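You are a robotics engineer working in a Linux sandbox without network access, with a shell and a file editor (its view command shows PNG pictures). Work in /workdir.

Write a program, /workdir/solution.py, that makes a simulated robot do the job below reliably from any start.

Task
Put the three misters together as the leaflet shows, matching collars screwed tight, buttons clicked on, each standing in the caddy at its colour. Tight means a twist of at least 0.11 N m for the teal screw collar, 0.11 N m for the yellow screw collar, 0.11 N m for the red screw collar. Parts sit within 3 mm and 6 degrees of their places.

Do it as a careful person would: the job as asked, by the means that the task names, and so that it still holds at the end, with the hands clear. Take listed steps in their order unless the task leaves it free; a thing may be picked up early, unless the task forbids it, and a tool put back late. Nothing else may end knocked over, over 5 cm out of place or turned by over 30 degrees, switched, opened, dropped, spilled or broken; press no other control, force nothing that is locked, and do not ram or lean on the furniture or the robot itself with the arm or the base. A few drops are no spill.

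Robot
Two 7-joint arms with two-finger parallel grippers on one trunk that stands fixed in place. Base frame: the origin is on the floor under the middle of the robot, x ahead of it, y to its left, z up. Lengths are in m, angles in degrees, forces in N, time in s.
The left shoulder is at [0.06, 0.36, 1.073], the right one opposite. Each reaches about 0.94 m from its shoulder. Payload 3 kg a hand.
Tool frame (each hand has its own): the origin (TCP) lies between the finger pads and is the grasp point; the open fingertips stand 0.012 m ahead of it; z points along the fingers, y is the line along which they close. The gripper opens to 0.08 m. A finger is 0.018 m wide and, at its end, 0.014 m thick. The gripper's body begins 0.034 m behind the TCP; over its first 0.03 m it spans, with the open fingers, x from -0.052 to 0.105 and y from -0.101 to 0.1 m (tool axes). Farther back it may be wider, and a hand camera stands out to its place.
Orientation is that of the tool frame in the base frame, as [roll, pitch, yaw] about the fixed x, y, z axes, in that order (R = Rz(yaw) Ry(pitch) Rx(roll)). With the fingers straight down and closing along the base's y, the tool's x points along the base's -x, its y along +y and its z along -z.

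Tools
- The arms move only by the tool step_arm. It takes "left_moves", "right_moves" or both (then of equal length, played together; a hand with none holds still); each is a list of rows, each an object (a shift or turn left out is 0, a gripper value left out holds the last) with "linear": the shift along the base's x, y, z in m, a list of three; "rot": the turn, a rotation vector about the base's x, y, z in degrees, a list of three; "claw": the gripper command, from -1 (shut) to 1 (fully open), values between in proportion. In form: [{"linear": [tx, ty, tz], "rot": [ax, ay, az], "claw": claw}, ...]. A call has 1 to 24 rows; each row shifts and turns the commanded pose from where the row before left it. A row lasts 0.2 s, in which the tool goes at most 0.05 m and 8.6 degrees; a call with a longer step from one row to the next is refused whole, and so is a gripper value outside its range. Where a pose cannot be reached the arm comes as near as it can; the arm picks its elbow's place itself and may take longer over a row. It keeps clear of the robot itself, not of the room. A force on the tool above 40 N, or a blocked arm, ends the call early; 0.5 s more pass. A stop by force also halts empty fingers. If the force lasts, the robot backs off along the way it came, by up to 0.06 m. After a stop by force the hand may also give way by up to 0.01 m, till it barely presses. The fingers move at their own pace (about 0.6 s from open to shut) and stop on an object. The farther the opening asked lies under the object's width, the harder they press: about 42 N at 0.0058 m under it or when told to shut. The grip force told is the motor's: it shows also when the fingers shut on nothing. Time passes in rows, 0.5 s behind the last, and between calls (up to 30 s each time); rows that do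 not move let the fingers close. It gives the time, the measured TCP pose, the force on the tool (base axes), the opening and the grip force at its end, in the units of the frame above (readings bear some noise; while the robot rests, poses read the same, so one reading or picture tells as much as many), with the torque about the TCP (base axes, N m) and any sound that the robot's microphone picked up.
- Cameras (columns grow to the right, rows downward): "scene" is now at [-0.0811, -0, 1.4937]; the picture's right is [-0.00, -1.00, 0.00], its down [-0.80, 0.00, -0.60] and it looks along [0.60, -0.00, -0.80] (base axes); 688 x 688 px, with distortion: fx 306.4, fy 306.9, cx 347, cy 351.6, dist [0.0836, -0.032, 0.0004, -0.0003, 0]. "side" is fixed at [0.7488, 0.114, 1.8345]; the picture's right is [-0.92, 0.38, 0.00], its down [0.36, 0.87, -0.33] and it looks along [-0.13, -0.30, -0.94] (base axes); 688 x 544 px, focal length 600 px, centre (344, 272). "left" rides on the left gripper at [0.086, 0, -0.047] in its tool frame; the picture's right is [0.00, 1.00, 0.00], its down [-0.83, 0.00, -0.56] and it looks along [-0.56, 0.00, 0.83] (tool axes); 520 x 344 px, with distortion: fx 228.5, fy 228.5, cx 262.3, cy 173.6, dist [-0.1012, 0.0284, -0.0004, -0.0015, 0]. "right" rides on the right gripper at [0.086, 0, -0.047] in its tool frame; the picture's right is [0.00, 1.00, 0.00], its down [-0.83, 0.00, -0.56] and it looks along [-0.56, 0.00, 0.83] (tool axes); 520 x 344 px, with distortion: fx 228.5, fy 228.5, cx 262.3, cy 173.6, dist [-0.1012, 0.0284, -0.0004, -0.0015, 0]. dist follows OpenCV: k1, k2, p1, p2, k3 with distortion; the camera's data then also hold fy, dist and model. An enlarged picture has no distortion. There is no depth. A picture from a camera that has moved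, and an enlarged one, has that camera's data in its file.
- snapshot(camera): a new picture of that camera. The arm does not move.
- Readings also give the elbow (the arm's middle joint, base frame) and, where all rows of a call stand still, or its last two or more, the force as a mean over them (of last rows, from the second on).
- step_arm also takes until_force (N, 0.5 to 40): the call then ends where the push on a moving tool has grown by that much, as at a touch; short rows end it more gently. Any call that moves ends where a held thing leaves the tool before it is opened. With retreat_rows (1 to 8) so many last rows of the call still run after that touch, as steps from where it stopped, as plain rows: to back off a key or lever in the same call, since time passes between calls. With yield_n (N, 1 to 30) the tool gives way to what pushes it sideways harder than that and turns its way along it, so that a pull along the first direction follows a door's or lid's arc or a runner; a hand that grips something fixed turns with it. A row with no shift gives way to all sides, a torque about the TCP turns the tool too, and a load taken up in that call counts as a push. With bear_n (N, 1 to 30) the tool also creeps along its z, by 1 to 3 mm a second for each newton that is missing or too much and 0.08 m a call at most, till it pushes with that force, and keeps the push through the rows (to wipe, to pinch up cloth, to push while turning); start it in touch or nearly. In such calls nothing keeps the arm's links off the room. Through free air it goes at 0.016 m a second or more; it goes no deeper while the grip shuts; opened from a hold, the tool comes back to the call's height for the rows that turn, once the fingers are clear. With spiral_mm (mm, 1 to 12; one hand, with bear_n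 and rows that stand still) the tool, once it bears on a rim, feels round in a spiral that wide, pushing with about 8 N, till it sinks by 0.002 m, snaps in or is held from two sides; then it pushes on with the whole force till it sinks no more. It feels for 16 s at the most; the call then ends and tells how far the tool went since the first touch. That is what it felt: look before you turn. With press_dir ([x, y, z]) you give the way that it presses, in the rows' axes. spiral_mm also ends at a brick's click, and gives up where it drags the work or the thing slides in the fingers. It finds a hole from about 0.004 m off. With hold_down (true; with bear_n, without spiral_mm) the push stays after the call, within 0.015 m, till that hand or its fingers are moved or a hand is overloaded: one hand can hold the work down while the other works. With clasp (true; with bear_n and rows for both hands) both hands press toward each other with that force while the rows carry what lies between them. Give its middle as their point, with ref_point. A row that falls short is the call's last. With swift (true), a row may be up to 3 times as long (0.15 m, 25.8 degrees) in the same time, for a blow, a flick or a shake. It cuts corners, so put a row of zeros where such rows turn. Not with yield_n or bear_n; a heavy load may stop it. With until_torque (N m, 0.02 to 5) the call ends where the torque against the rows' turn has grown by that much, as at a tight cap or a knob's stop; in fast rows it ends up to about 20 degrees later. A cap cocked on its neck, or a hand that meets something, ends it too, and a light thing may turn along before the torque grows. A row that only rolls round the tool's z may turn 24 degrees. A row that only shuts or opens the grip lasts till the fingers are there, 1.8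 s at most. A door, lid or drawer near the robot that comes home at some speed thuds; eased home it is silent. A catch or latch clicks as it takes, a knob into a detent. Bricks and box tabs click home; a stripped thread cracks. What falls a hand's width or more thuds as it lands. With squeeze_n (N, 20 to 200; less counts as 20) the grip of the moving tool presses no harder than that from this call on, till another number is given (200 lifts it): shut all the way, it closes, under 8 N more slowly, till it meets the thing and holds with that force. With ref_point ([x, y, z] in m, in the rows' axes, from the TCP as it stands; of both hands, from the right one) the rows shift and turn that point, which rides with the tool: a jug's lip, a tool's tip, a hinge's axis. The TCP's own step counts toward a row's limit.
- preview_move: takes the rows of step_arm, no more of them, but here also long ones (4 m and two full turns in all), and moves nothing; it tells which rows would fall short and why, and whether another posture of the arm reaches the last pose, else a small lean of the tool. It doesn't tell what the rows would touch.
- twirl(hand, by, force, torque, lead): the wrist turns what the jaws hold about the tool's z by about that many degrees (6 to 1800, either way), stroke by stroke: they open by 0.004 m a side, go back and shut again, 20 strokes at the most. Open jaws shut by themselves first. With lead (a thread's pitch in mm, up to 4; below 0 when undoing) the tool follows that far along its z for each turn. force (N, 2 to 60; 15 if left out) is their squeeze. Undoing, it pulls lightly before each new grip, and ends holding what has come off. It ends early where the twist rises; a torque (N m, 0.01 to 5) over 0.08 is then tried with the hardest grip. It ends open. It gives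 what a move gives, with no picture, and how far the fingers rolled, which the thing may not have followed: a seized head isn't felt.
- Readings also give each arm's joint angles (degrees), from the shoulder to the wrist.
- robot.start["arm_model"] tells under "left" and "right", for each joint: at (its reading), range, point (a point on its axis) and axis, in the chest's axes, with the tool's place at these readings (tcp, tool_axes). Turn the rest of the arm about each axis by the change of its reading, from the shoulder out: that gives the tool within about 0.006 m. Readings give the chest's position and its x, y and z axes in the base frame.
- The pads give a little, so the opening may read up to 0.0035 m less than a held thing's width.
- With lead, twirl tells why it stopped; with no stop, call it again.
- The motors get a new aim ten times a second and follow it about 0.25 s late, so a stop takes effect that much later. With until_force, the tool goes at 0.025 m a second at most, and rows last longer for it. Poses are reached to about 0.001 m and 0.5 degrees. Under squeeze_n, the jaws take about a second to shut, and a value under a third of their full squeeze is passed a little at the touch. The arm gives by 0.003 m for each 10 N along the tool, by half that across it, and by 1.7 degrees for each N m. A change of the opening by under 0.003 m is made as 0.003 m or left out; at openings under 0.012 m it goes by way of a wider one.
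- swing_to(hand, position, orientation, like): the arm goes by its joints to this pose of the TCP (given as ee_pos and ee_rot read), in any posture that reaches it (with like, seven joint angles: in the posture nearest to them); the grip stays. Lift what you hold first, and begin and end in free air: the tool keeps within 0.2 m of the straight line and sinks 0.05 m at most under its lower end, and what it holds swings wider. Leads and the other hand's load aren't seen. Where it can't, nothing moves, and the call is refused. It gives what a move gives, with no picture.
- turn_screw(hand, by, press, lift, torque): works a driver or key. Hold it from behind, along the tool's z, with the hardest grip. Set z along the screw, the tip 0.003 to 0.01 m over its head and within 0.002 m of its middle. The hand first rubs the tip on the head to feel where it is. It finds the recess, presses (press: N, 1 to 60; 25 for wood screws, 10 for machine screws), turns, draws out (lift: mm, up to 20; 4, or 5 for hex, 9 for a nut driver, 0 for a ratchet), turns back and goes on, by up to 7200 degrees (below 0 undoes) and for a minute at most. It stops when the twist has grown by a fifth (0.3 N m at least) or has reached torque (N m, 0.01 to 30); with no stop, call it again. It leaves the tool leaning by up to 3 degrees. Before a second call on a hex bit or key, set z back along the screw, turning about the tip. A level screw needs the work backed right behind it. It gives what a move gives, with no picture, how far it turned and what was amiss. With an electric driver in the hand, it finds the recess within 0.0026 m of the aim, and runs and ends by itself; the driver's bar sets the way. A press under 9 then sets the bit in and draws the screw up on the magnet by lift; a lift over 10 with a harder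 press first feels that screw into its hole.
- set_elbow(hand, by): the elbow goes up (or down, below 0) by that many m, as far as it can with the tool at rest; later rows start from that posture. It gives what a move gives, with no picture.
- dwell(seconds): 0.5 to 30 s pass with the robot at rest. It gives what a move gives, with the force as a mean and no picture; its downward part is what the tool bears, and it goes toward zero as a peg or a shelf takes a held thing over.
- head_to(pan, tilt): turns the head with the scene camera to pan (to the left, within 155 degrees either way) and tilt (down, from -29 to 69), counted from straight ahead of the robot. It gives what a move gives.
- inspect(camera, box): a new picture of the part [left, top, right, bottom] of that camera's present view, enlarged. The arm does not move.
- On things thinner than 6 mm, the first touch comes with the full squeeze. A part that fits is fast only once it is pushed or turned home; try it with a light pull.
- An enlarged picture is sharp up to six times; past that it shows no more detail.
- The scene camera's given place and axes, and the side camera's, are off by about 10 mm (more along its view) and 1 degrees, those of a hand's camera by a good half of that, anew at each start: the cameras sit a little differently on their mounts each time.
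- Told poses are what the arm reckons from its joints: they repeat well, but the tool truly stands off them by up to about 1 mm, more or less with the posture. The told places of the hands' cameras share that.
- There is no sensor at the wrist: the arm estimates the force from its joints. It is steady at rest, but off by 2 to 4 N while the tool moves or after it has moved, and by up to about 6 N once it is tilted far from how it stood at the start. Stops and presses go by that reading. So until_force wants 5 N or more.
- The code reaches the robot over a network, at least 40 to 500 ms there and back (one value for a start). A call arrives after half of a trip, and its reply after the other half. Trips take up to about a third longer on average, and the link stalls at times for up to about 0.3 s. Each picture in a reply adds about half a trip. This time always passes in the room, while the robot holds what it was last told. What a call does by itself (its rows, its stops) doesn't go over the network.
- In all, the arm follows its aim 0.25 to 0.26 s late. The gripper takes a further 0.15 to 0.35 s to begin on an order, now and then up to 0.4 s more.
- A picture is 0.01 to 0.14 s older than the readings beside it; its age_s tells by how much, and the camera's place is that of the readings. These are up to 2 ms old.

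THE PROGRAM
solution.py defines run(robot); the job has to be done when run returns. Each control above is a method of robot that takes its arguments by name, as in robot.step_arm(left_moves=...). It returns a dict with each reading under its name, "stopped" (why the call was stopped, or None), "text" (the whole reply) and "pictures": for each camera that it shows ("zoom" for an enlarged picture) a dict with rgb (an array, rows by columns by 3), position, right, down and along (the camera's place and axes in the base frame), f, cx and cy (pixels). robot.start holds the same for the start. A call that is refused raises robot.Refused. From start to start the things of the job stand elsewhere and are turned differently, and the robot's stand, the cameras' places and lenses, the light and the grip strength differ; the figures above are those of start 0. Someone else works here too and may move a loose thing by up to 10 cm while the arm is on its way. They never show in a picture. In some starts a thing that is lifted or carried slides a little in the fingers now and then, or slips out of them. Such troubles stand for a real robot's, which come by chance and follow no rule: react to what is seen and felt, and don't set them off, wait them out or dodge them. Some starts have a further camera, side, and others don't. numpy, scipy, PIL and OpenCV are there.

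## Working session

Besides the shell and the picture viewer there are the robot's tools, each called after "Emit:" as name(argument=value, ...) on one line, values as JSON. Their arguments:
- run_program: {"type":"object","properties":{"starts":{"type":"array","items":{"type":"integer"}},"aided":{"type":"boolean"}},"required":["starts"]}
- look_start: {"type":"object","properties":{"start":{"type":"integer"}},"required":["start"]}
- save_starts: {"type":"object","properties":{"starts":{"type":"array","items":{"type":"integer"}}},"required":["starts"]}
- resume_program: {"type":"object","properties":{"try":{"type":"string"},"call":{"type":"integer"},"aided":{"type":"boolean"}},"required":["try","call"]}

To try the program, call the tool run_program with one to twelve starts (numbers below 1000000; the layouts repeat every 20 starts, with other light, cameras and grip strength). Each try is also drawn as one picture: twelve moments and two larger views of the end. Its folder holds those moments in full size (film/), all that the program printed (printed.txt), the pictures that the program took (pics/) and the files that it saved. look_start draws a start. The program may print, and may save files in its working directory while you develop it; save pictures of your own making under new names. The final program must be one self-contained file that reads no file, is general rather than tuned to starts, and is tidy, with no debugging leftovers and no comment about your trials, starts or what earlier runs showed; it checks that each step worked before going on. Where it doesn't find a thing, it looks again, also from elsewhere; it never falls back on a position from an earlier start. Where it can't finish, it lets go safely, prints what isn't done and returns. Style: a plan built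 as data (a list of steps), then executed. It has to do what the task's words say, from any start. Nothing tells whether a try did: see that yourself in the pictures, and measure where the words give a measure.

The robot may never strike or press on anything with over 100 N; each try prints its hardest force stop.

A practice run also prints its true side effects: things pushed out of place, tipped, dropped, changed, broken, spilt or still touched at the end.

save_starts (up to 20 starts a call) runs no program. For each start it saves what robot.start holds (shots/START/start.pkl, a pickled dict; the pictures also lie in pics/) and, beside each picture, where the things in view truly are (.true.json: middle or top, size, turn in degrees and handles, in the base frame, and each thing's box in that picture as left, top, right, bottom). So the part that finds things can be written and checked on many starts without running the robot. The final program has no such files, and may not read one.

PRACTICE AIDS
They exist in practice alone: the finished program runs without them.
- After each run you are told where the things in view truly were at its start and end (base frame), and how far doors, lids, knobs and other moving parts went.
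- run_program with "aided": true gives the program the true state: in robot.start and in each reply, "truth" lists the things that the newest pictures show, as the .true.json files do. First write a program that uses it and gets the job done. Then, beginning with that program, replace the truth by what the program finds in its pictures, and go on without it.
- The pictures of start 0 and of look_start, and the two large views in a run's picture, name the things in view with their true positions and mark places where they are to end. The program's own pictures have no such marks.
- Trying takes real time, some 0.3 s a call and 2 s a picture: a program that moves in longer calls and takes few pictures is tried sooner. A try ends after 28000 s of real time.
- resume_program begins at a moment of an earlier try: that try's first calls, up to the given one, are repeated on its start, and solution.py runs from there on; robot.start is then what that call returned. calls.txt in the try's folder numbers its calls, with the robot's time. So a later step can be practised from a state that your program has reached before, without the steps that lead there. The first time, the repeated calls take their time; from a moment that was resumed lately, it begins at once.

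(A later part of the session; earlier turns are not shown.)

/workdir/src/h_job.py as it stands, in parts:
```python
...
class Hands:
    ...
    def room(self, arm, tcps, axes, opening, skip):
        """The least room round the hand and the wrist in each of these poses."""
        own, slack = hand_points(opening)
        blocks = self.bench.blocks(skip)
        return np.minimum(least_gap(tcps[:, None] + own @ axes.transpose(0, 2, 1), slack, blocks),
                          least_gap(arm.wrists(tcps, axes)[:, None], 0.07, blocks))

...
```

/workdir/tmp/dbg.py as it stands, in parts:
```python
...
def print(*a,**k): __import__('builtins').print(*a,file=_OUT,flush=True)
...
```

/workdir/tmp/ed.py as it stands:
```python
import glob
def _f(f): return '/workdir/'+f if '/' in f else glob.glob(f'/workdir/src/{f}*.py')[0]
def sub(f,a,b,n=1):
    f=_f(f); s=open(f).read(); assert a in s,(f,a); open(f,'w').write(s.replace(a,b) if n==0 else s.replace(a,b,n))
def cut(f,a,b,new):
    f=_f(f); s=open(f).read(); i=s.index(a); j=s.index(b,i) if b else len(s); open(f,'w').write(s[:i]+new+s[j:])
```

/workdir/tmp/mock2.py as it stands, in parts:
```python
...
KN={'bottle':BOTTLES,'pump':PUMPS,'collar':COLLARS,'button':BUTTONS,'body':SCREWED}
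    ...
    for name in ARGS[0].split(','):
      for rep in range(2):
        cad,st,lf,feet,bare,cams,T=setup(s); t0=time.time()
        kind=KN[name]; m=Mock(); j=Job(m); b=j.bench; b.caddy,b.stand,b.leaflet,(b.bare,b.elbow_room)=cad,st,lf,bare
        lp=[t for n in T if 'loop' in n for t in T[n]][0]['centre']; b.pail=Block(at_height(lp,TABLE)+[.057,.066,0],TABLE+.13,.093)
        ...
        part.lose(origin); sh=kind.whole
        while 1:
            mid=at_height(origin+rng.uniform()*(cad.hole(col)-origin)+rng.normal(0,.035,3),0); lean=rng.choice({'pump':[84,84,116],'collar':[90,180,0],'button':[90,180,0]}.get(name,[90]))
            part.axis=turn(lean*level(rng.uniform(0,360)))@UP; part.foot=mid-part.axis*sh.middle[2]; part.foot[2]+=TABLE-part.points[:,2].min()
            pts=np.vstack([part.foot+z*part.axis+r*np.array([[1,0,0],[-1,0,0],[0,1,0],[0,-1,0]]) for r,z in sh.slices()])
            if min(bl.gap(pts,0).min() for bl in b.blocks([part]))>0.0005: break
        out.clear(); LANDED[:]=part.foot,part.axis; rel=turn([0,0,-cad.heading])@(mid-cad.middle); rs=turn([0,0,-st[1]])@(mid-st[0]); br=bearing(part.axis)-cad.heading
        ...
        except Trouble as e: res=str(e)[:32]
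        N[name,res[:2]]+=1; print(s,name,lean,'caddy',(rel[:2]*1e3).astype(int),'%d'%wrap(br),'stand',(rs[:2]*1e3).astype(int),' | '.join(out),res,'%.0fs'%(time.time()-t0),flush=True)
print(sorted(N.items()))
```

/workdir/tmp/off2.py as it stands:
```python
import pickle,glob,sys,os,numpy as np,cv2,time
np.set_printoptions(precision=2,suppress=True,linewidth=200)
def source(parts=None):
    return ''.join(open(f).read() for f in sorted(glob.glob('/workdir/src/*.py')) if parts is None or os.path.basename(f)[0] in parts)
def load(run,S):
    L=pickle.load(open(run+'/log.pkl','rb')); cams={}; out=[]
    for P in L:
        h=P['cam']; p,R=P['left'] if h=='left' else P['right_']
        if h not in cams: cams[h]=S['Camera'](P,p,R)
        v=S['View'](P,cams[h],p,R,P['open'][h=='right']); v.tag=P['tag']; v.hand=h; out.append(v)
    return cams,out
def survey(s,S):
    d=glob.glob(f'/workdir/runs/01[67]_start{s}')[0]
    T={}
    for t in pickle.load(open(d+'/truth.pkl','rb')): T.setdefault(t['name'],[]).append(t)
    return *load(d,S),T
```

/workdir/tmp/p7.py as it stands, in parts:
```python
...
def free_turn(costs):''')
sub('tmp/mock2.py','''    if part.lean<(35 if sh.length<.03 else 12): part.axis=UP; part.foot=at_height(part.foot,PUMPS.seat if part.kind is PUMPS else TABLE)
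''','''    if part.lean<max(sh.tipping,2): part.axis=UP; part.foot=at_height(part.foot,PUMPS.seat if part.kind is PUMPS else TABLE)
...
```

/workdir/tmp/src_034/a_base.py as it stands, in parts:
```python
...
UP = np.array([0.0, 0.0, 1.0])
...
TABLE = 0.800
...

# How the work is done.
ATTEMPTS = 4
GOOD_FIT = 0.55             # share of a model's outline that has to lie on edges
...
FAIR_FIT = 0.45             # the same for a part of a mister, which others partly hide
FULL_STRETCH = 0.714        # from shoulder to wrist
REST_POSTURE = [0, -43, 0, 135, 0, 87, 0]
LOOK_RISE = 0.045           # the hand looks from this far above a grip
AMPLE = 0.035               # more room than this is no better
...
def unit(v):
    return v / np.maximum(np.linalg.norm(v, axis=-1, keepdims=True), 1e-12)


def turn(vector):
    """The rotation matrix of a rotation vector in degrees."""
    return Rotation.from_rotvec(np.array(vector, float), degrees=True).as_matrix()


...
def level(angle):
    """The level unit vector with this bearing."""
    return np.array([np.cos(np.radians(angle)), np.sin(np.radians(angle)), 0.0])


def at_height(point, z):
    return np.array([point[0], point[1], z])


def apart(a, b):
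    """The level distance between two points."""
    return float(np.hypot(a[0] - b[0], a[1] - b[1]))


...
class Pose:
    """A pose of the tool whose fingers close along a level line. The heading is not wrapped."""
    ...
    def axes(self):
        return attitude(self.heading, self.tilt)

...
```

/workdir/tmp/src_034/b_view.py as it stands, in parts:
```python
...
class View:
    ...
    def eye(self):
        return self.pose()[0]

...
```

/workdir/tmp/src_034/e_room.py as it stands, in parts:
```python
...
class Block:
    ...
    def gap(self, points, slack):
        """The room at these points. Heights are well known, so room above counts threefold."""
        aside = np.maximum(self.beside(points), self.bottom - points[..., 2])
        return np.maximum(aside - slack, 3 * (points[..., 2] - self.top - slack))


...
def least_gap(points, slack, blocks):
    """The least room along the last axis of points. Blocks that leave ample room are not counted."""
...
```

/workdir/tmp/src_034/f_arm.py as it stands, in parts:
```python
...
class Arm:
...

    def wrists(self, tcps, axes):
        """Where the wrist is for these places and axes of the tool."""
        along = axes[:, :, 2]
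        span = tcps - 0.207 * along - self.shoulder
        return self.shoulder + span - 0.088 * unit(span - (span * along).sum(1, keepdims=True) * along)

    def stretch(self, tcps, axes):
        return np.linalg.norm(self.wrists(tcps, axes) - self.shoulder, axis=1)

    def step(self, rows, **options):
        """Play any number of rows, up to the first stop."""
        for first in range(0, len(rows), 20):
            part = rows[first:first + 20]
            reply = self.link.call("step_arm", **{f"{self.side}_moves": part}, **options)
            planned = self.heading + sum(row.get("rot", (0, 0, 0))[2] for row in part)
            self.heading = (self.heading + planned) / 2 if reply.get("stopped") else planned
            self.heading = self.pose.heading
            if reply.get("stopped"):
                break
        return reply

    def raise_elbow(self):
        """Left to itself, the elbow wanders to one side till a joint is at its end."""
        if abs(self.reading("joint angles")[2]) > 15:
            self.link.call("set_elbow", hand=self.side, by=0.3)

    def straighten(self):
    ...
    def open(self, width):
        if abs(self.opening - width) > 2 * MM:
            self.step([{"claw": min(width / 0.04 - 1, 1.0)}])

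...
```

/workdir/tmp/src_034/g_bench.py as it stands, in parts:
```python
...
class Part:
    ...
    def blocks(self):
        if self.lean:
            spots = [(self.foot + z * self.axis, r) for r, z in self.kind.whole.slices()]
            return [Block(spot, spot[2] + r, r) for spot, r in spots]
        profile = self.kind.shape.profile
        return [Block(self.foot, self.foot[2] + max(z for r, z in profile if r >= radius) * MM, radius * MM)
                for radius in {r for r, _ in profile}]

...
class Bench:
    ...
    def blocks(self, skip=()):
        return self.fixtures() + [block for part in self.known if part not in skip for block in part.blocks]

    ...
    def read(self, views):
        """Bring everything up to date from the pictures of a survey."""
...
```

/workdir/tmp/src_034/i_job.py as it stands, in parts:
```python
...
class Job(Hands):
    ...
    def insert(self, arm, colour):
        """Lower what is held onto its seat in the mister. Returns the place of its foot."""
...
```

View /workdir/tmp/a.png

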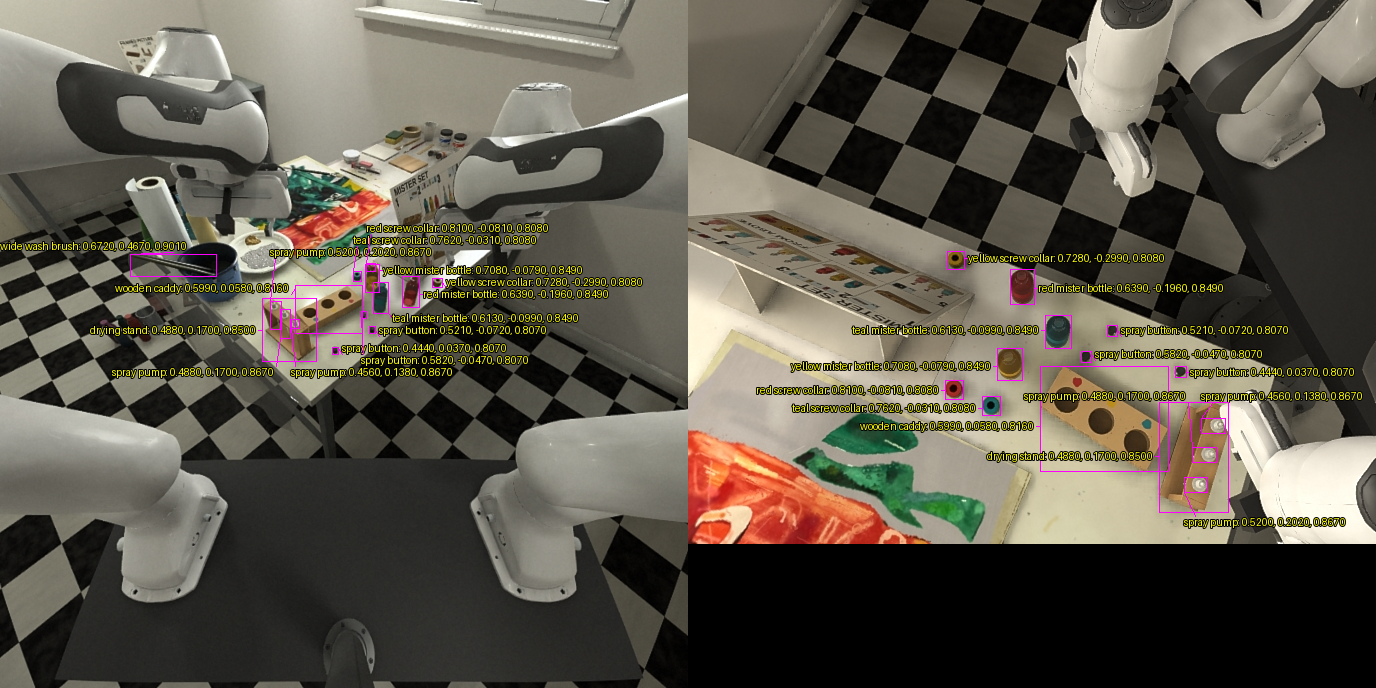

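```bash
cd /workdir; cat > tmp/fk.py <<'E'
import sys,re,glob,pickle; sys.path.insert(0,'tmp')
from dr import *
exec(source())
M=pickle.load(open(sorted(glob.glob('shots/*/start.pkl'))[0],'rb'))['arm_model']
def fk(h,q):
    m=M[h]; R=np.eye(3); t=np.zeros(3); P=[];A=[]
    for a0,p,ax,a in zip(m['at'],m['point'],m['axis'],q):
        p=np.array(p); ax=np.array(ax); P.append(R@p+t); A.append(R@ax)
        r=turn(ax*(a-a0)); t=t+R@(p-r@p); R=R@r
    o=np.array([0,0,1.0731])
    return np.array(P)+o,np.array(A),R@m['tcp']+t+o,R@np.array(m['tool_axes']).T
Q=[]
for f in glob.glob('runs/03*/log.txt'):
    for l in open(f):
        m=re.search(r'(joints|elbow) (left|right) \[([^\]]*)\]',l)
        if m: Q.append((m[2],np.array(m[3].split(),float),m[1]))
def limbs(self,tcps,axes):
    along=axes[:,:,2]; wrist=self.wrists(tcps,axes)
    for _ in range(2):
        span=wrist-self.shoulder; d=np.linalg.norm(span,axis=1,keepdims=True); out=span/d
        dip=np.arccos(np.minimum((d*d+0.393**2-0.327**2)/(2*0.393*d),1))+np.radians(12)
        fore=np.cos(dip)*out-np.sin(dip)*unit(UP-out[:,2:]*out)
        side=unit(np.cross(along,fore))
        wrist=tcps-0.207*along-0.088*np.cross(side,along)
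    return wrist,fore,side*self.sign
if __name__=='__main__':
    np.set_printoptions(precision=2,suppress=True,linewidth=200)
    E=[]
    for h,q,k in Q:
        P,A,tcp,R=fk(h,q); a=Arm(None,h); w,f,s=limbs(a,tcp[None],R[None])
        st=A[5]*(1 if h=='right' else -1)
        if tcp[2]>1.0: continue
        e=np.linalg.norm(w[0]-P[4]); b=(w[0]+.085*s[0])-(P[4]+.085*st); c=(w[0]+.08*s[0]-.15*f[0])-(P[4]+.08*st-.15*A[4]*(1 if h=='right' else -1))
        E.append((e,np.linalg.norm(b),b[2],np.linalg.norm(c),c[2],(P[4]+.085*st)[2]))
        if np.linalg.norm(b)>.025: print(h,k,q,tcp,np.array(E[-1])*1e3)
    E=np.array(E)*1e3; print(len(E)); print(np.percentile(E,[0,5,50,95,100],axis=0))
E
python tmp/fk.py
```

```text
right elbow [ 30.  34. -24. 112.  -8.  25.  68.] [ 0.72 -0.3   0.86] [  22.72   31.56    4.82   51.48    4.18 1013.37]
right elbow [ 67.  24. -38. 109.  18.  52.  92.] [ 0.59 -0.03  0.96] [  18.49   25.7    -0.19   45.28    3.67 1167.04]
right elbow [  19.   48.   24.   83.  -22.   52. -162.] [0.64 0.08 0.86] [  18.16   25.14    0.61   46.91    5.42 1062.61]
right elbow [ 65.  30. -38. 101.  21.  55.  91.] [ 0.62 -0.01  0.96] [  20.86   29.01   -0.19   52.03    5.42 1165.31]
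left elbow [ 47.  26. -30. 116.  33.  44.  70.] [0.62 0.16 0.89] [  18.01   25.15   -2.62   40.12    1.31 1110.46]
right elbow [ -22.   16.   36.  138. -161.   23.  -23.] [ 0.56 -0.21  0.87] [  21.16   29.43   19.77   36.95   18.79 1039.95]
right elbow [ 28.  24. -22. 130.  35.  15. -31.] [ 0.64 -0.33  0.85] [  33.34   46.37  -10.86   51.39   -7.62 1043.61]
right elbow [103.  33. -73. 120.  22.  54.  91.] [ 0.54 -0.07  0.96] [  40.91   56.88   11.35  103.23   26.68 1143.88]
right elbow [ 84.  16. -54. 124.  17.  47.  92.] [ 0.54 -0.07  0.96] [  18.99   26.4    -0.04   44.79    3.18 1163.16]
right elbow [ 43.  43. -36.  99.  32.  48.  35.] [ 0.71 -0.23  0.85] [  29.55   41.05   -0.16   68.37    9.7  1057.63]
right elbow [  3.  45.  38.  83. -15.  45. -41.] [0.7  0.07 0.97] [  28.3    39.29   13.9    67.01   20.39 1153.46]
left elbow [  -7.   56.   54.   69.  -45.   74. -175.] [0.74 0.04 0.96] [  28.96   40.2     0.32   85.72   23.05 1167.72]
left elbow [ -34.   46.   67.  101.  -46.   65. -167.] [0.66 0.13 0.96] [  42.26   58.69    1.08  120.32   30.15 1165.02]
left elbow [ -10.   43.   44.   84.  -31.   65. -177.] [0.71 0.08 0.96] [  25.61   35.54    0.51   71.46   12.69 1170.34]
left elbow [  -5.   39.   36.   86.  -25.   62. -180.] [0.71 0.09 0.96] [  20.76   28.79    0.32   56.72    7.75 1168.67]
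left elbow [   6.   30.   24.  116.  -44.   32. -101.] [0.61 0.06 0.86] [  20.7    28.81   -3.39   49.84    0.25 1031.61]
left elbow [ -16.   33.   48.   98.  -27.   74. -177.] [0.62 0.12 0.97] [  23.24   32.25   -5.28   66.61    4.96 1189.48]
left elbow [ -17.   22.   43.  113.  -19.   51. -181.] [0.62 0.12 0.96] [  19.63   27.23    0.43   49.94    4.52 1168.93]
left elbow [  -9.   27.   44.  120.  -11.   50. -130.] [0.5  0.04 0.89] [  25.25   35.11    0.46   62.33    5.65 1114.63]
right elbow [-78. -40. 127. 123.   3.  27.  85.] [0.49 0.05 0.86] [ 49.23  68.45  27.43 119.77  35.94 992.43]
right elbow [-124.  -60.  136.   66.   30.  112.  -13.] [ 0.57 -0.06  0.89] [  25.21   35.05   18.71   72.89   34.03 1083.72]
left elbow [ -25.   17.   62.  125.  -21.   48. -180.] [0.51 0.04 0.96] [  21.9    30.38    0.09   54.8     4.59 1167.25]
right elbow [  14.   45.   36.   75.  -27.   68. -182.] [0.63 0.1  0.97] [  19.78   27.4     0.03   55.75    8.66 1175.26]
right elbow [ 62.  44. -32.  76.  23.  66.  93.] [0.63 0.11 0.96] [  18.01   25.04    0.09   48.02    6.73 1167.48]
right elbow [ 30.  12.  16. 149. -29.   6.  28.] [0.36 0.01 0.85] [  34.23   47.62    5.57   52.38    5.72 1022.18]
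left elbow [ 91.  45. -51. 104.   7.  56. 107.] [ 0.53 -0.04  0.88] [  35.76   49.84   23.81   97.95   36.36 1035.71]
right elbow [  6.  22.  30. 135.  17.  12. -66.] [ 0.5  -0.02  0.85] [  21.06   29.21    9.3    31.04    5.34 1060.4 ]
right elbow [  67.   14.  -29.  136. -152.   18.   -9.] [ 0.48 -0.04  0.88] [  26.6    36.98  -25.25   44.9   -24.06 1068.79]
right elbow [-26.  29.  59. 137.   8.  14. -74.] [ 0.5  -0.02  0.88] [  45.68   63.42   23.29   75.53   23.96 1091.84]
left elbow [ -10.   34.   49.  101.  -30.   58. -176.] [0.61 0.01 0.96] [  27.93   38.77    0.33   75.35   11.31 1166.53]
left elbow [  -5.   32.   43.  101.  -26.   57. -178.] [0.61 0.01 0.96] [  24.06   33.39   -0.03   64.24    7.94 1162.75]
left elbow [  -8.   31.   41.  101.  -24.   56. -179.] [0.64 0.06 0.96] [  22.74   31.54    0.41   60.12    7.27 1165.53]
right elbow [ 36.  44. -28.  99.  -1.  23.  55.] [ 0.78 -0.24  0.86] [ 31.54  43.82   5.53  69.85   5.75 995.95]
right elbow [-33.  37.  51. 129. -28.  13. -33.] [ 0.6  -0.12  0.87] [  77.07  107.1    45.19  126.86   47.53 1039.53]
right elbow [   5.   30.   18.  115. -154.   14.  -32.] [ 0.63 -0.09  0.86] [  20.4    28.38   19.89   29.69   16.98 1016.01]
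right elbow [ 18.  18.  15. 141.  18.  -9. -22.] [ 0.55 -0.08  0.89] [  21.09   29.33  -12.62   82.98  -44.11 1039.34]
left elbow [  3.  52.  33.  68. -24.  60. -35.] [0.77 0.03 0.94] [  20.07   27.93    3.92   54.12   11.62 1138.88]
right elbow [  22.   44.   33.   77.  -24.   65. -122.] [0.57 0.16 0.96] [  18.87   26.12    0.53   52.15    7.63 1165.61]
left elbow [ -19.   34.   52.   99.  -29.   75. -175.] [0.62 0.12 0.97] [  25.4    35.25   -5.9    73.18    6.37 1190.58]
left elbow [  -8.   32.   39.   97.  -23.   58. -180.] [0.67 0.08 0.97] [  21.36   29.63    0.49   57.01    6.98 1175.51]
left elbow [ -10.   33.   41.   98.  -25.   58. -179.] [0.66 0.08 0.96] [  23.05   31.98    0.18   61.73    7.75 1166.57]
right elbow [ 26.  32.  19. 117.   0.  13. -30.] [0.52 0.11 0.86] [  26.53   36.85   13.49   41.05   10.83 1038.62]
right elbow [ 57.  32. -34.  96.  21.  57.  92.] [ 0.65 -0.04  0.96] [  18.89   26.27   -0.51   47.75    4.64 1169.5 ]
right elbow [-32.  73.  80. 105. -15.  45. -79.] [0.57 0.08 0.99] [  64.94   90.19   45.5   167.54  100.87 1152.87]
left elbow [ -22.   16.   58.  125.  -19.   47. -181.] [0.51 0.05 0.96] [  20.09   27.86    0.23   49.72    3.86 1164.44]
left elbow [ 15.  52.  27.  78. -26.  55. -32.] [ 0.67 -0.06  0.85] [  19.64   27.34    0.33   52.25    6.85 1056.28]
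left elbow [ -20.   21.   51.  118.  -21.   50. -180.] [0.57 0.08 0.96] [  22.28   30.91    0.27   56.46    5.29 1164.16]
left elbow [ -25.   24.   57.  117.  -26.   52. -177.] [0.57 0.08 0.96] [  26.56   36.86    0.05   68.76    7.78 1166.72]
369
[[   0.07    0.07  -25.25    0.13  -44.11  970.64]
 [   3.01    4.28   -0.37    7.57   -0.11 1039.7 ]
 [   9.95   13.86    0.19   25.84    1.43 1166.02]
 [  25.34   35.19    5.3    63.47    8.6  1188.55]
 [  77.07  107.1    45.5   167.54  100.87 1203.66]]
```

```bash
cd /workdir; cat > tmp/fk2.py <<'E'
exec(open('tmp/fk.py').read().split("if __name__")[0])
np.set_printoptions(precision=3,suppress=True,linewidth=200)
P,A,tcp,R=fk('right',[37.9, 63.1, -25.3, 64.4, -1.7, 46.6, 75.6]); a=Arm(None,'right')
print(tcp,'wrist',P[4],'side',A[5],'fore',A[4],'bulge',P[4]+.085*A[5], 'dist to pump top',np.linalg.norm(P[4]+.085*A[5]-[.646,.002,.931]))
d=np.array([.646,.002,.931])-P[4]; print('contact in link frame: side %.3f fore %.3f third %.3f'%(d@A[5],d@A[4],d@np.cross(A[4],A[5])))
g=Pose(np.array([.814,-.110,.8176]),-47,25)
w,f,s=limbs(a,g.tcp[None],g.axes[None]); print(w,f,s,w+.085*s)
w=a.wrists(g.tcp[None],g.axes[None]); s=-unit(np.cross(g.axes[:,2],w-a.shoulder)); print(w,s,w+.085*s)
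E=[]
for h,q,k in Q:
    P,A,tcp,R=fk(h,q); a=Arm(None,h); w,f,s=limbs(a,tcp[None],R[None]); st=A[5]*(1 if h=='right' else -1)
    w0=a.wrists(tcp[None],R[None]); s0=a.sign*unit(np.cross(R[:,2],w0-a.shoulder))
    if tcp[2]<.92 and R[2,2]>-.97: print(h,q,'tilt %.0f'%np.degrees(np.arccos(-R[2,2])),P[4]+.085*st,(w+.085*s)[0]-(P[4]+.085*st),(w0+.085*s0)[0]-(P[4]+.085*st))
E
python tmp/fk2.py
```

```text
[ 0.82  -0.106  0.831] wrist [ 0.682 -0.089  1.008] side [-0.414  0.816 -0.403] fore [ 0.832  0.159 -0.532] bulge [ 0.646 -0.02   0.973] dist to pump top 0.047616961957166436
contact in link frame: side 0.120 fore 0.026 third -0.020
[[ 0.688 -0.104  1.004]] [[ 0.765  0.307 -0.566]] [[-0.589  0.689 -0.422]] [[ 0.638 -0.045  0.968]]
[[ 0.678 -0.089  0.996]] [[-0.409  0.816 -0.408]] [[ 0.643 -0.02   0.961]]
right [ 30.  34. -24. 112.  -8.  25.  68.] tilt 20 [ 0.561 -0.2    1.013] [-0.011 -0.029  0.005] [ 0.006  0.01  -0.001]
left [  12.   58.   23.   60.   -5.   67. -104.] tilt 15 [0.651 0.004 1.11 ] [ 0.007 -0.016  0.003] [ 0.001 -0.004  0.001]
right [ -22.   16.   36.  138. -161.   23.  -23.] tilt 50 [ 0.453 -0.348  1.04 ] [0.013 0.017 0.02 ] [-0.13   0.149 -0.119]
right [ 37.  63. -25.  63.  -1.  45.  76.] tilt 25 [ 0.653 -0.022  0.983] [-0.005 -0.023  0.005] [ 0.     0.001 -0.   ]
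right [ 34.  63. -20.  60.  -7.  47.  78.] tilt 26 [ 0.654 -0.02   0.989] [-0.003 -0.017  0.004] [ 0.002  0.006 -0.001]
right [ 20.  64.   4.  57. -34.  53. -92.] tilt 25 [ 0.651 -0.041  0.975] [ 0.     0.004 -0.001] [ 0.006  0.026 -0.007]
right [ 28.  24. -22. 130.  35.  15. -31.] tilt 15 [ 0.538 -0.229  1.044] [-0.038 -0.025 -0.011] [-0.043 -0.031 -0.013]
right [ 12.  54.   5.  68.   5.  45. -41.] tilt 15 [ 0.693 -0.103  1.072] [0.003 0.004 0.001] [-0.002 -0.004 -0.001]
right [ 24.  33. -18. 112. -15.  26.  73.] tilt 20 [ 0.555 -0.21   1.012] [-0.006 -0.02   0.004] [ 0.01   0.019 -0.002]
left [   6.   30.   24.  116.  -44.   32. -101.] tilt 15 [0.443 0.085 1.032] [-0.006 -0.028 -0.003] [-0.004 -0.061 -0.005]
left [ 20.  30.  15. 115. -74.  34. -66.] tilt 34 [0.42  0.086 1.002] [-0.011 -0.013 -0.01 ] [-0.034 -0.083 -0.039]
right [-78. -40. 127. 123.   3.  27.  85.] tilt 30 [0.285 0.072 0.992] [ 0.025 -0.058  0.027] [ 0.001 -0.004  0.001]
right [-124.  -60.  136.   66.   30.  112.  -13.] tilt 45 [0.612 0.077 1.084] [-0.007 -0.029  0.019] [-0.007 -0.031  0.02 ]
left [ 59.  19. -27. 132. -19.  34. 116.] tilt 19 [0.366 0.068 1.038] [0.002 0.016 0.005] [ 0.001 -0.027 -0.008]
right [ 30.  12.  16. 149. -29.   6.  28.] tilt 14 [ 0.222 -0.084  1.022] [-0.016  0.045  0.006] [-0.015  0.044  0.005]
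left [ 91.  45. -51. 104.   7.  56. 107.] tilt 30 [ 0.37  -0.126  1.036] [0.005 0.043 0.024] [-0.001  0.008  0.004]
left [ 29.  50.  25.  78. -41.  86. -26.] tilt 34 [ 0.437 -0.134  1.051] [-0.005 -0.014 -0.009] [-0.007 -0.037 -0.025]
left [28. 44. 17. 82.  9. 81. 37.] tilt 33 [ 0.503 -0.115  1.126] [ 0.001 -0.013 -0.001] [-0.     0.011  0.001]
right [  -7.   14.   28.  134.   36.   40. -122.] tilt 29 [ 0.48  -0.137  1.125] [0.006 0.004 0.001] [-0.036 -0.038 -0.012]
right [  6.  22.  30. 135.  17.  12. -66.] tilt 20 [ 0.381 -0.039  1.06 ] [0.016 0.023 0.009] [-0.009 -0.024 -0.009]
right [  18.   18.   18.  133.   40.   29. -114.] tilt 25 [ 0.417 -0.03   1.092] [0.003 0.003 0.001] [-0.031 -0.048 -0.016]
right [ 17.  13.  19. 141.  56.  15. -98.] tilt 25 [ 0.405 -0.057  1.093] [-0.013 -0.007 -0.004] [-0.056 -0.058 -0.031]
right [  67.   14.  -29.  136. -152.   18.   -9.] tilt 50 [ 0.409 -0.178  1.069] [-0.014 -0.023 -0.025] [-0.157  0.058 -0.147]
right [-26.  29.  59. 137.   8.  14. -74.] tilt 29 [ 0.388 -0.078  1.092] [0.041 0.043 0.023] [-0.005 -0.01  -0.006]
right [  15.   56.    7.   66.  -17.   45. -144.] tilt 16 [ 0.661 -0.064  1.037] [0.002 0.007 0.   ] [0.005 0.016 0.001]
right [ 36.  44. -28.  99.  -1.  23.  55.] tilt 26 [ 0.603 -0.148  0.996] [-0.012 -0.042  0.006] [ 0.001  0.001 -0.   ]
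right [-33.  37.  51. 129. -28.  13. -33.] tilt 26 [ 0.445 -0.176  1.04 ] [0.058 0.078 0.045] [0.013 0.038 0.019]
right [ 53.  33. -25. 121. -30.  12.  79.] tilt 26 [ 0.416 -0.08   0.971] [ 0.007 -0.018  0.005] [-0.004  0.046 -0.008]
right [   5.   30.   18.  115. -154.   14.  -32.] tilt 48 [ 0.54  -0.251  1.016] [0.013 0.016 0.02 ] [-0.147  0.141 -0.1  ]
right [ 18.  18.  15. 141.  18.  -9. -22.] tilt 30 [ 0.367 -0.067  1.039] [-0.009 -0.025 -0.013] [-0.01  -0.028 -0.014]
right [ 26.  32.  19. 117.   0.  13. -30.] tilt 22 [0.373 0.05  1.039] [0.007 0.034 0.013] [-0.  0.  0.]
```

```bash
cd /workdir; (time python tmp/mock.py > tmp/mock_before.txt) 2>&1 | grep real; cat tmp/mock_before.txt | cut -c1-200; grep -n "def source" -A6 tmp/off2.py
```

```text
real	2m29.663s
== 0 []
All three misters are put together and stand in the caddy.
    | 7s cpu, 615s robot
== 1 []
All three misters are put together and stand in the caddy.
   co:6.4r20 | 8s cpu, 654s robot
== 2 []
All three misters are put together and stand in the caddy.
    | 5s cpu, 566s robot
== 3 []
All three misters are put together and stand in the caddy.
   bu!:0.2l0 bu!:8.4r25 | 8s cpu, 626s robot
== 4 []
All three misters are put together and stand in the caddy.
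   co!:11.5r-45 | 8s cpu, 649s robot
== 5 []
All three misters are put together and stand in the caddy.
    | 8s cpu, 605s robot
== 6 []
All three misters are put together and stand in the caddy.
   co:11.6r20 | 7s cpu, 600s robot
== 7 []
All three misters are put together and stand in the caddy.
    | 7s cpu, 591s robot
== 8 []
All three misters are put together and stand in the caddy.
   co!:9.9r-45 149r14 co:5.2r14 79r14 79r14 79r14 79r14 80r14 80r14 80r14 80r14 80r14 | 9s cpu, 746s robot
== 9 []
All three misters are put together and stand in the caddy.
    | 7s cpu, 561s robot
== 10 []
All three misters are put together and stand in the caddy.
    | 7s cpu, 591s robot
== 11 []
All three misters are put together and stand in the caddy.
    | 7s cpu, 630s robot
== 12 []
All three misters are put together and stand in the caddy.
    | 7s cpu, 581s robot
== 13 []
All three misters are put together and stand in the caddy.
    | 7s cpu, 603s robot
== 14 []
All three misters are put together and stand in the caddy.
   co!:8.2r-30 | 8s cpu, 650s robot
== 15 []
All three misters are put together and stand in the caddy.
   co:11.2r20 | 7s cpu, 597s robot
== 16 []
All three misters are put together and stand in the caddy.
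   co!:11.7r25 | 9s cpu, 595s robot
== 17 []
All three misters are put together and stand in the caddy.
    | 7s cpu, 594s robot
== 18 []
All three misters are put together and stand in the caddy.
    | 7s cpu, 610s robot
== 19 []
All three misters are put together and stand in the caddy.
   co:5.9r20 co!:10.0r-40 | 8s cpu, 655s robot
3:def source(parts=None):
4-    return ''.join(open(f).read() for f in sorted(glob.glob('/workdir/src/*.py')) if parts is None or os.path.basename(f)[0] in parts)
5-def load(run,S):
6-    L=pickle.load(open(run+'/log.pkl','rb')); cams={}; out=[]
7-    for P in L:
8-        h=P['cam']; p,R=P['left'] if h=='left' else P['right_']
9-        if h not in cams: cams[h]=S['Camera'](P,p,R)
```

```bash
cd /workdir; python - <<'E'
import sys; sys.path.insert(0,'tmp')
from ed import *
cut('f_arm','    def wrists(self','    def step(self','''    def stretch(self, tcps, axes):
        """How far the wrist has to be from the shoulder for these places and axes of the tool."""
        along = axes[:, :, 2]
        span = tcps - HAND_LENGTH * along - self.shoulder
        return np.linalg.norm(span - WRIST_OFFSET * unit(np.cross(np.cross(along, span), along)), axis=1)

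    def forearm(self, tcps, axes):
        """With the elbow up, the middles of the balls that cover wrist and forearm."""
        along = axes[:, :, 2]
        wrist = hub = tcps - HAND_LENGTH * along
        for _ in range(3):
            span = np.linalg.norm(wrist - self.shoulder, axis=1, keepdims=True)
            out = (wrist - self.shoulder) / span
            dip = np.arccos(np.minimum((span ** 2 + LOWER_ARM ** 2 - UPPER_ARM ** 2) / (2 * LOWER_ARM * span), 1))
            ahead = np.cos(dip + ELBOW_SET) * out - np.sin(dip + ELBOW_SET) * unit(UP - out[:, 2:] * out)
            across = unit(np.cross(along, ahead))
            wrist = hub - WRIST_OFFSET * np.cross(across, along)
        return wrist[:, None] + FOREARM[:, :2] @ np.stack([-ahead, self.sign * across], 1)

''')
sub('a_base','''# How the work is done.
''','''# The robot, in metres and radians.
UPPER_ARM, LOWER_ARM, ELBOW_SET, WRIST_OFFSET, HAND_LENGTH = 0.327, 0.393, 0.21, 0.088, 0.207
FULL_STRETCH = 0.714        # from shoulder to wrist
REST_POSTURE = [0, -43, 0, 135, 0, 87, 0]
FOREARM = np.array([        # balls: back from the wrist, towards the robot's middle, radius
    (0.0, 0.0, 0.065), (0.0, 0.085, 0.055), (0.09, 0.085, 0.045), (0.18, 0.045, 0.06), (0.27, 0.0, 0.07)])

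# How the work is done.
''')
sub('a_base','''FULL_STRETCH = 0.714        # from shoulder to wrist
REST_POSTURE = [0, -43, 0, 135, 0, 87, 0]
LOOK''','LOOK')
sub('h_job','least_gap(arm.wrists(tcps, axes)[:, None], 0.07, blocks))','least_gap(arm.forearm(tcps, axes), FOREARM[:, 2], blocks))')
sub('h_job','The least room round the hand and the wrist in','The least room round the hand and the forearm in')
E
cat > tmp/fk3.py <<'E'
exec(open('tmp/fk.py').read().split("if __name__")[0])
np.set_printoptions(precision=3,suppress=True,linewidth=200)
g=Pose(np.array([.814,-.110,.8176]),-47,25); a=Arm(None,'right'); print(a.forearm(g.tcp[None],g.axes[None]),a.stretch(g.tcp[None],g.axes[None]))
g=Pose(np.array([.814,.110,.8176]),47,25); a=Arm(None,'left'); print(a.forearm(g.tcp[None],g.axes[None]),a.stretch(g.tcp[None],g.axes[None]))
E
python tmp/fk3.py; python tmp/mock.py > tmp/mock_after.txt; diff <(grep -v "^All" tmp/mock_before.txt | sed 's/ *[0-9]*s cpu,//' | paste - -) <(grep -v "^All" tmp/mock_after.txt | sed 's/ *[0-9]*s cpu,//' | paste - -) | cut -c1-200
```

```text
[[[ 0.688 -0.104  1.004]
  [ 0.638 -0.046  0.968]
  [ 0.569 -0.073  1.019]
  [ 0.524 -0.128  1.087]
  [ 0.482 -0.187  1.157]]] [0.679]
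[[[0.688 0.104 1.004]
  [0.638 0.046 0.968]
  [0.569 0.073 1.019]
  [0.524 0.128 1.087]
  [0.482 0.187 1.157]]] [0.679]
2c2
< == 1 []	   co:6.4r20 | 654s robot
---
> == 1 []	   co:5.2l14 | 620s robot
15c15
< == 14 []	   co!:8.2r-30 | 650s robot
---
> == 14 []	   co!:10.5r-40 | 643s robot
```

```bash
cd /workdir; python - <<'E'
import sys; sys.path.insert(0,'tmp')
from ed import *
sub('a_base','(0.0, 0.085, 0.055)','(0.0, 0.085, 0.065)')
sub('tmp/mock2.py','rng.normal(0,.035,3),0)','rng.normal(0,SIG,3),0)')
sub('tmp/mock2.py','        while 1:\n',"        SIG=rng.choice([.02,.06,.13],p=[.35,.4,.25])\n        while 1:\n")
sub('tmp/mock2.py',"if min(bl.gap(pts,0).min() for bl in b.blocks([part]))>0.0005: break","if min(bl.gap(pts,0).min() for bl in b.blocks([part]))>0.0005 and (mid-lf[0])@level(45)>-.11 and (mid-st[0])@level(135)<.09: break")
sub('tmp/mock2.py',"'stand',(rs[:2]*1e3).astype(int),","'stand',(rs[:2]*1e3).astype(int),'easel',(turn([0,0,-lf[1]])@(mid-lf[0])*1e3)[:2].astype(int),'reach %.2f'%apart(mid,[.06,-.36]),")
sub('tmp/mock2.py',"for rep in range(2):","for rep in range(int(os.environ.get('REPS',2))):")
E
(python tmp/mock.py > tmp/mock_after.txt; diff <(grep -v "^All" tmp/mock_before.txt | sed 's/ *[0-9]*s cpu,//' | paste - -) <(grep -v "^All" tmp/mock_after.txt | sed 's/ *[0-9]*s cpu,//' | paste - -) | cut -c1-200) & 
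timeout 560 python tmp/mock2.py button,collar 0 1 2 3 4 5 6 7 8 9 > tmp/m2a.txt 2>&1; wait; cut -c1-230 tmp/m2a.txt
```

```text
1,2c1,2
< == 0 []	    | 615s robot
< == 1 []	   co:6.4r20 | 654s robot
---
> == 0 []	   co:7.4r14 | 617s robot
> == 1 []	   co:5.2l14 | 620s robot
7c7
< == 6 []	   co:11.6r20 | 600s robot
---
> == 6 []	   co:11.6r20 | 602s robot
15,16c15,16
< == 14 []	   co!:8.2r-30 | 650s robot
< == 15 []	   co:11.2r20 | 597s robot
---
> == 14 []	   co!:10.8r-45 | 643s robot
> == 15 []	   co:11.2r20 | 603s robot
20c20
< == 19 []	   co:5.9r20 co!:10.0r-40 | 655s robot
---
> == 19 []	   co:8.3r20 co!:16.1l25 | 665s robot
0 button 180 caddy [ 85 -84] -177 stand [ -91 -228] easel [-423   31] reach 0.61 37r@-3 t30 lay | 18l@12 t25→-45 ok 7s
0 button 90 caddy [ 68 -77] 115 stand [ -81 -212] easel [-439   41] reach 0.61 35r@8 t15 lay | 12l@17 t30→-45 ok 7s
0 collar 0 caddy [125  56] 53 stand [  42 -289] easel [-362  164] reach 0.75  ok 1s
0 collar 0 caddy [237 -90] 53 stand [-120 -377] easel [-274    2] reach 0.64  ok 1s
1 button 180 caddy [-169 -104] -107 stand [-101   -5] easel [-669   58] reach 0.64 40l@-5 t-50 lay | 24l@14 t10→-50 ok 6s
1 button 180 caddy [-95 -53] -121 stand [-49 -79] easel [-594  108] reach 0.68 infr@-1 t-50 lay no hand has room to take the tea 5s
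1 collar 90 caddy [208 -13] -134 stand [  -9 -382] easel [-289  136] reach 0.76 18r@11 t20→-45 ok 4s
1 collar 90 caddy [ -94 -194] 54 stand [-190  -79] easel [-598  -33] reach 0.54 13r@18 t-50→30 ok 2s
Traceback (most recent call last):
  File "/workdir/tmp/mock2.py", line 48, in <module>
    if min(bl.gap(pts,0).min() for bl in b.blocks([part]))>0.0005 and (mid-lf[0])@level(45)>-.11 and (mid-st[0])@level(135)<.09: break
                                                                           ~~^^^
TypeError: 'NoneType' object is not subscriptable
```

```bash
cd /workdir; python - <<'E'
import sys; sys.path.insert(0,'tmp')
from ed import *
sub('a_base','(0.0, 0.085, 0.065)','(0.0, 0.085, 0.06)')
sub('tmp/mock2.py',"        kind=KN[name];","        if lf is None: lf=(at_height(st[0],TABLE)+[.395,-.562,0],-45.)\n        kind=KN[name];")
E
(timeout 570 python tmp/mock2.py button,collar 10 11 12 13 14 15 16 17 18 19 > tmp/m2b.txt 2>&1) & 
timeout 570 python tmp/mock2.py button,collar 0 1 2 3 4 5 6 7 8 9 > tmp/m2a.txt 2>&1; wait; cat tmp/m2a.txt tmp/m2b.txt | cut -c1-200 | sed 's/  */ /g'
```

```text
0 button 180 caddy [ 85 -84] -177 stand [ -91 -228] easel [-423 31] reach 0.61 37r@-3 t30 lay | 18l@12 t25→-45 ok 8s
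0 button 90 caddy [ 68 -77] 115 stand [ -81 -212] easel [-439 41] reach 0.61 35r@8 t15 lay | 12l@17 t30→-45 ok 7s
0 collar 0 caddy [125 56] 53 stand [ 42 -289] easel [-362 164] reach 0.75 ok 1s
0 collar 0 caddy [237 -90] 53 stand [-120 -377] easel [-274 2] reach 0.64 ok 1s
1 button 180 caddy [-169 -104] -107 stand [-101 -5] easel [-669 58] reach 0.64 40l@-5 t-50 lay | 24l@14 t10→-50 ok 6s
1 button 180 caddy [-95 -53] -121 stand [-49 -79] easel [-594 108] reach 0.68 infr@-1 t-50 lay no hand has room to take the tea 5s
1 collar 90 caddy [208 -13] -134 stand [ -9 -382] easel [-289 136] reach 0.76 18r@11 t20→-45 ok 4s
1 collar 90 caddy [ -94 -194] 54 stand [-190 -79] easel [-598 -33] reach 0.54 13r@18 t-50→30 ok 3s
2 button 90 caddy [ -90 -115] 105 stand [-94 -77] easel [-593 27] reach 0.51 34r@12 t10 lay | 11r@18 t-50→30 ok 7s
2 button 90 caddy [-29 61] 95 stand [ 85 -130] easel [-551 210] reach 0.70 12l@18 t-50→30 ok 4s
2 collar 90 caddy [ 302 -136] -110 stand [ -95 -471] easel [-200 47] reach 0.71 infr@12 t-50 lay no hand has room to take the yel 7s
2 collar 180 caddy [135 -52] 11 stand [ -19 -300] easel [-375 113] reach 0.66 37r@-1 t30 lay the right arm has no clear way t 5s
3 button 180 caddy [ -3 -61] -165 stand [ -31 -145] easel [-531 86] reach 0.56 44r@-2 t20 lay | 18r@17 t30→-35 ok 11s
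3 button 0 caddy [ 2 -151] 51 stand [-122 -141] easel [-535 -4] reach 0.47 ok 1s
3 collar 0 caddy [ 120 -122] 51 stand [-106 -262] easel [-414 11] reach 0.53 ok 1s
3 collar 180 caddy [125 204] 133 stand [ 218 -302] easel [-374 336] reach 0.84 37l@-1 t30 lay | 26l@6 t-20→30 ok 6s
4 button 0 caddy [149 -60] 36 stand [ 3 -306] easel [-380 135] reach 0.77 ok 1s
4 button 90 caddy [-85 110] -129 stand [135 -47] easel [-634 276] reach 0.86 34l@12 t5 lay | 14l@15 t20→-45 ok 6s
4 collar 0 caddy [137 22] 36 stand [ 82 -281] easel [-402 215] reach 0.84 ok 1s
4 collar 0 caddy [ 324 -247] 36 stand [-155 -508] easel [-184 -29] reach 0.72 ok 1s
5 button 0 caddy [-108 67] 49 stand [ 73 -49] easel [-566 273] reach 0.77 17l@18 t-40→-40 ok 6s
5 button 90 caddy [ 105 -109] 76 stand [-121 -247] easel [-385 62] reach 0.62 16l@15 t15→-45 ok 3s
5 collar 90 caddy [120 59] -89 stand [ 45 -277] easel [-341 226] reach 0.79 35r@8 t-0 lay | 12l@17 t30→-45 ok 8s
5 collar 90 caddy [237 -32] -66 stand [ -55 -385] easel [-242 115] reach 0.74 40r@8 t30 lay | 31r@12 t5 lay | 12l@17 t30→-45 ok 14s
6 button 180 caddy [106 -22] -166 stand [ 47 -259] easel [-406 145] reach 0.68 move red body | 77l@2 t0 lay | 32l@12 t0 lay | 13l@17 t30→-45 ok 18s
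6 button 180 caddy [185 -18] -7 stand [ 68 -336] easel [-326 155] reach 0.72 37r@-2 t20 lay | 32r@12 t-0 lay | 12r@18 t-50→30 ok 11s
6 collar 180 caddy [ 89 -93] 0 stand [ -25 -257] easel [-416 72] reach 0.61 37r@-1 t30 lay | 19r@11 t-20→30 ok 8s
6 collar 90 caddy [147 -27] 142 stand [ 51 -301] easel [-364 143] reach 0.70 26l@5 t10→-45 ok 4s
7 button 180 caddy [ 52 -158] -32 stand [-150 -168] easel [-525 -81] reach 0.48 37r@-3 t30 lay | 13r@17 t30→-45 ok 6s
7 button 0 caddy [291 -73] 55 stand [-125 -421] easel [-281 -12] reach 0.62 ok 0s
7 collar 90 caddy [243 -98] 133 stand [-138 -368] easel [-330 -34] reach 0.58 10r@18 t-45→30 ok 2s
7 collar 90 caddy [ 288 -135] -145 stand [-184 -403] easel [-288 -74] reach 0.56 9r@18 t-50→30 ok 2s
8 button 0 caddy [ 90 137] 37 stand [ 189 -217] easel [-480 292] reach 0.95 12l@18 t30→30 ok 3s
8 button 180 caddy [ -76 -161] 166 stand [-134 -108] easel [-601 -27] reach 0.61 37r@-3 t30 lay | 12r@18 t-50→30 ok 5s
8 collar 0 caddy [174 -57] 37 stand [ 13 -336] easel [-367 112] reach 0.82 ok 1s
8 collar 90 caddy [ 95 132] 46 stand [ 185 -223] easel [-474 288] reach 0.95 move teal body | move yellow body | 40l@8 t-30 lay the left arm has no clear way to 7s
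9 button 0 caddy [ -49 -131] -29 stand [ -2 -232] easel [-454 48] reach 0.61 ok 1s
9 button 0 caddy [ 74 -148] -29 stand [ 114 -275] easel [-410 166] reach 0.73 ok 0s
9 collar 180 caddy [ -62 -142] 47 stand [ -17 -240] easel [-445 34] reach 0.59 37r@-1 t30 lay | 24r@6 t-20→30 ok 6s
9 collar 180 caddy [ 59 -106] 35 stand [ 109 -231] easel [-454 161] reach 0.72 37r@-1 t30 lay | 24r@6 t-20→30 ok 7s
[(('button', 'no'), 1), (('button', 'ok'), 19), (('collar', 'no'), 1), (('collar', 'ok'), 17), (('collar', 'th'), 2)]
10 button 180 caddy [ 4 41] 53 stand [ -6 -187] easel [-503 142] reach 0.63 move yellow body | 49r@-1 t20 lay | 37r@12 t15 lay | 28r@10 t10→-50 ok 24s
10 button 0 caddy [13 71] -124 stand [ -35 -175] easel [-516 114] reach 0.59 ok 1s
10 collar 90 caddy [-65 52] -92 stand [ -26 -256] easel [-435 121] reach 0.62 38r@8 t-50 lay | 34l@12 t-35 lay | 29l@3 t0→-50 ok 10s
10 collar 0 caddy [-234 9] -124 stand [ -5 -428] easel [-262 135] reach 0.70 ok 1s
11 button 90 caddy [ -27 -100] -11 stand [ -32 -112] easel [-583 114] reach 0.66 20r@13 t30→-45 ok 3s
11 button 90 caddy [176 112] 62 stand [ 159 -335] easel [-335 273] reach 0.89 45r@8 t-40 lay | 21l@6 t15→-45 ok 5s
11 collar 90 caddy [134 -33] -43 stand [ 18 -279] easel [-410 141] reach 0.74 11r@17 t30→-45 ok 3s
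11 collar 90 caddy [ 21 -112] -107 stand [ -49 -160] easel [-538 91] reach 0.65 10r@18 t-50→30 ok 3s
12 button 90 caddy [-88 57] -149 stand [ 88 -81] easel [-598 232] reach 0.62 45r@8 t30 lay | 15r@16 t25→-45 ok 8s
12 button 90 caddy [ 51 162] 36 stand [ 156 -242] easel [-437 300] reach 0.72 15r@15 t20→-45 ok 3s
12 collar 0 caddy [-39 -71] 59 stand [-48 -97] easel [-582 95] reach 0.48 infr@18 t-50 lay no hand has room to take the tea 6s
12 collar 0 caddy [138 19] 59 stand [ -3 -292] easel [-387 139] reach 0.59 ok 1s
13 button 0 caddy [-110 59] 62 stand [ 71 -65] easel [-607 179] reach 0.70 ok 1s
13 button 90 caddy [130 25] 129 stand [ -31 -285] easel [-388 76] reach 0.63 40r@8 t15 lay | 11r@18 t-50→30 ok 6s
13 collar 0 caddy [-32 -76] 62 stand [ -81 -100] easel [-573 27] reach 0.55 ok 2s
13 collar 180 caddy [-68 57] -165 stand [ 57 -105] easel [-567 165] reach 0.68 37l@-1 t30 lay | 23l@11 t-20→30 ok 9s
14 button 0 caddy [-125 196] -71 stand [-100 -128] easel [-593 -46] reach 0.56 ok 1s
14 button 0 caddy [ -41 -113] -71 stand [ 176 -291] easel [-359 175] reach 0.81 ok 1s
14 collar 180 caddy [-245 -105] -174 stand [ 24 -428] easel [-270 -8] reach 0.66 37r@-1 t30 lay | 16l@14 t10→-45 ok 7s
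14 collar 0 caddy [ -50 -136] -71 stand [ 185 -313] easel [-335 177] reach 0.81 ok 1s
15 button 0 caddy [ -42 -128] 40 stand [-145 -122] easel [-525 9] reach 0.60 ok 1s
15 button 180 caddy [-111 68] -70 stand [ 61 -89] easel [-626 192] reach 0.77 38l@-3 t30 lay | 15l@15 t20→-45 ok 7s
15 collar 90 caddy [259 81] 69 stand [ 6 -456] easel [-263 266] reach 0.92 infr@18 t-50 lay no hand has room to take the red 3s
15 collar 180 caddy [126 95] 175 stand [ 44 -329] easel [-395 258] reach 0.87 move red body | 41r@-4 t30 lay | 19r@13 t5→-45 ok 10s
16 button 180 caddy [-15 45] -91 stand [ 61 -137] easel [-553 136] reach 0.60 48r@-1 t30 lay | 36r@8 t0 lay | 32r@12 t0 lay | 12l@17 t30→-45 ok 20s
16 button 0 caddy [ 98 -56] 43 stand [ -43 -249] easel [-427 49] reach 0.54 ok 1s
16 collar 90 caddy [ -48 -148] -170 stand [-130 -98] easel [-562 -59] reach 0.40 17l@14 t10→-45 ok 3s
16 collar 0 caddy [185 -59] 43 stand [ -49 -335] easel [-341 57] reach 0.58 ok 1s
17 button 0 caddy [ -3 -84] 34 stand [ -43 -163] easel [-520 48] reach 0.59 ok 1s
17 button 0 caddy [-16 -97] 34 stand [ -57 -152] easel [-530 34] reach 0.57 ok 1s
17 collar 180 caddy [ 85 -106] 17 stand [ -48 -254] easel [-429 47] reach 0.61 37r@-1 t30 lay | 25r@16 t-25→30 ok 8s
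17 collar 0 caddy [ -24 -148] 34 stand [-109 -153] easel [-527 -17] reach 0.52 ok 1s
18 button 180 caddy [-39 119] -79 stand [ 116 -108] easel [-558 248] reach 0.74 37l@-3 t30 lay | 35r@12 t25 lay | 33r@12 t-0 lay | 12r@18 t-50→30 ok 15s
18 button 0 caddy [ 8 137] 44 stand [ 134 -155] easel [-511 266] reach 0.77 ok 1s
18 collar 0 caddy [137 13] 44 stand [ 12 -286] easel [-382 141] reach 0.67 ok 1s
18 collar 0 caddy [115 -22] 44 stand [ -23 -264] easel [-404 105] reach 0.63 8r@18 t30→30 ok 6s
19 button 180 caddy [-85 -78] -113 stand [-24 -54] easel [-610 87] reach 0.66 infr@-1 t-50 lay no hand has room to take the yel 5s
19 button 180 caddy [ 101 -119] -114 stand [-108 -226] easel [-434 12] reach 0.60 37r@-3 t30 lay | 12r@18 t-45→30 ok 5s
19 collar 180 caddy [ -34 -104] 5 stand [-62 -97] easel [-566 51] reach 0.62 37r@-1 t30 lay | 10r@18 t-45→30 ok 6s
19 collar 90 caddy [ 213 -198] -87 stand [-212 -316] easel [-339 -86] reach 0.55 10l@18 t-50→30 ok 2s
[(('button', 'no'), 1), (('button', 'ok'), 19), (('collar', 'no'), 2), (('collar', 'ok'), 18)]
```

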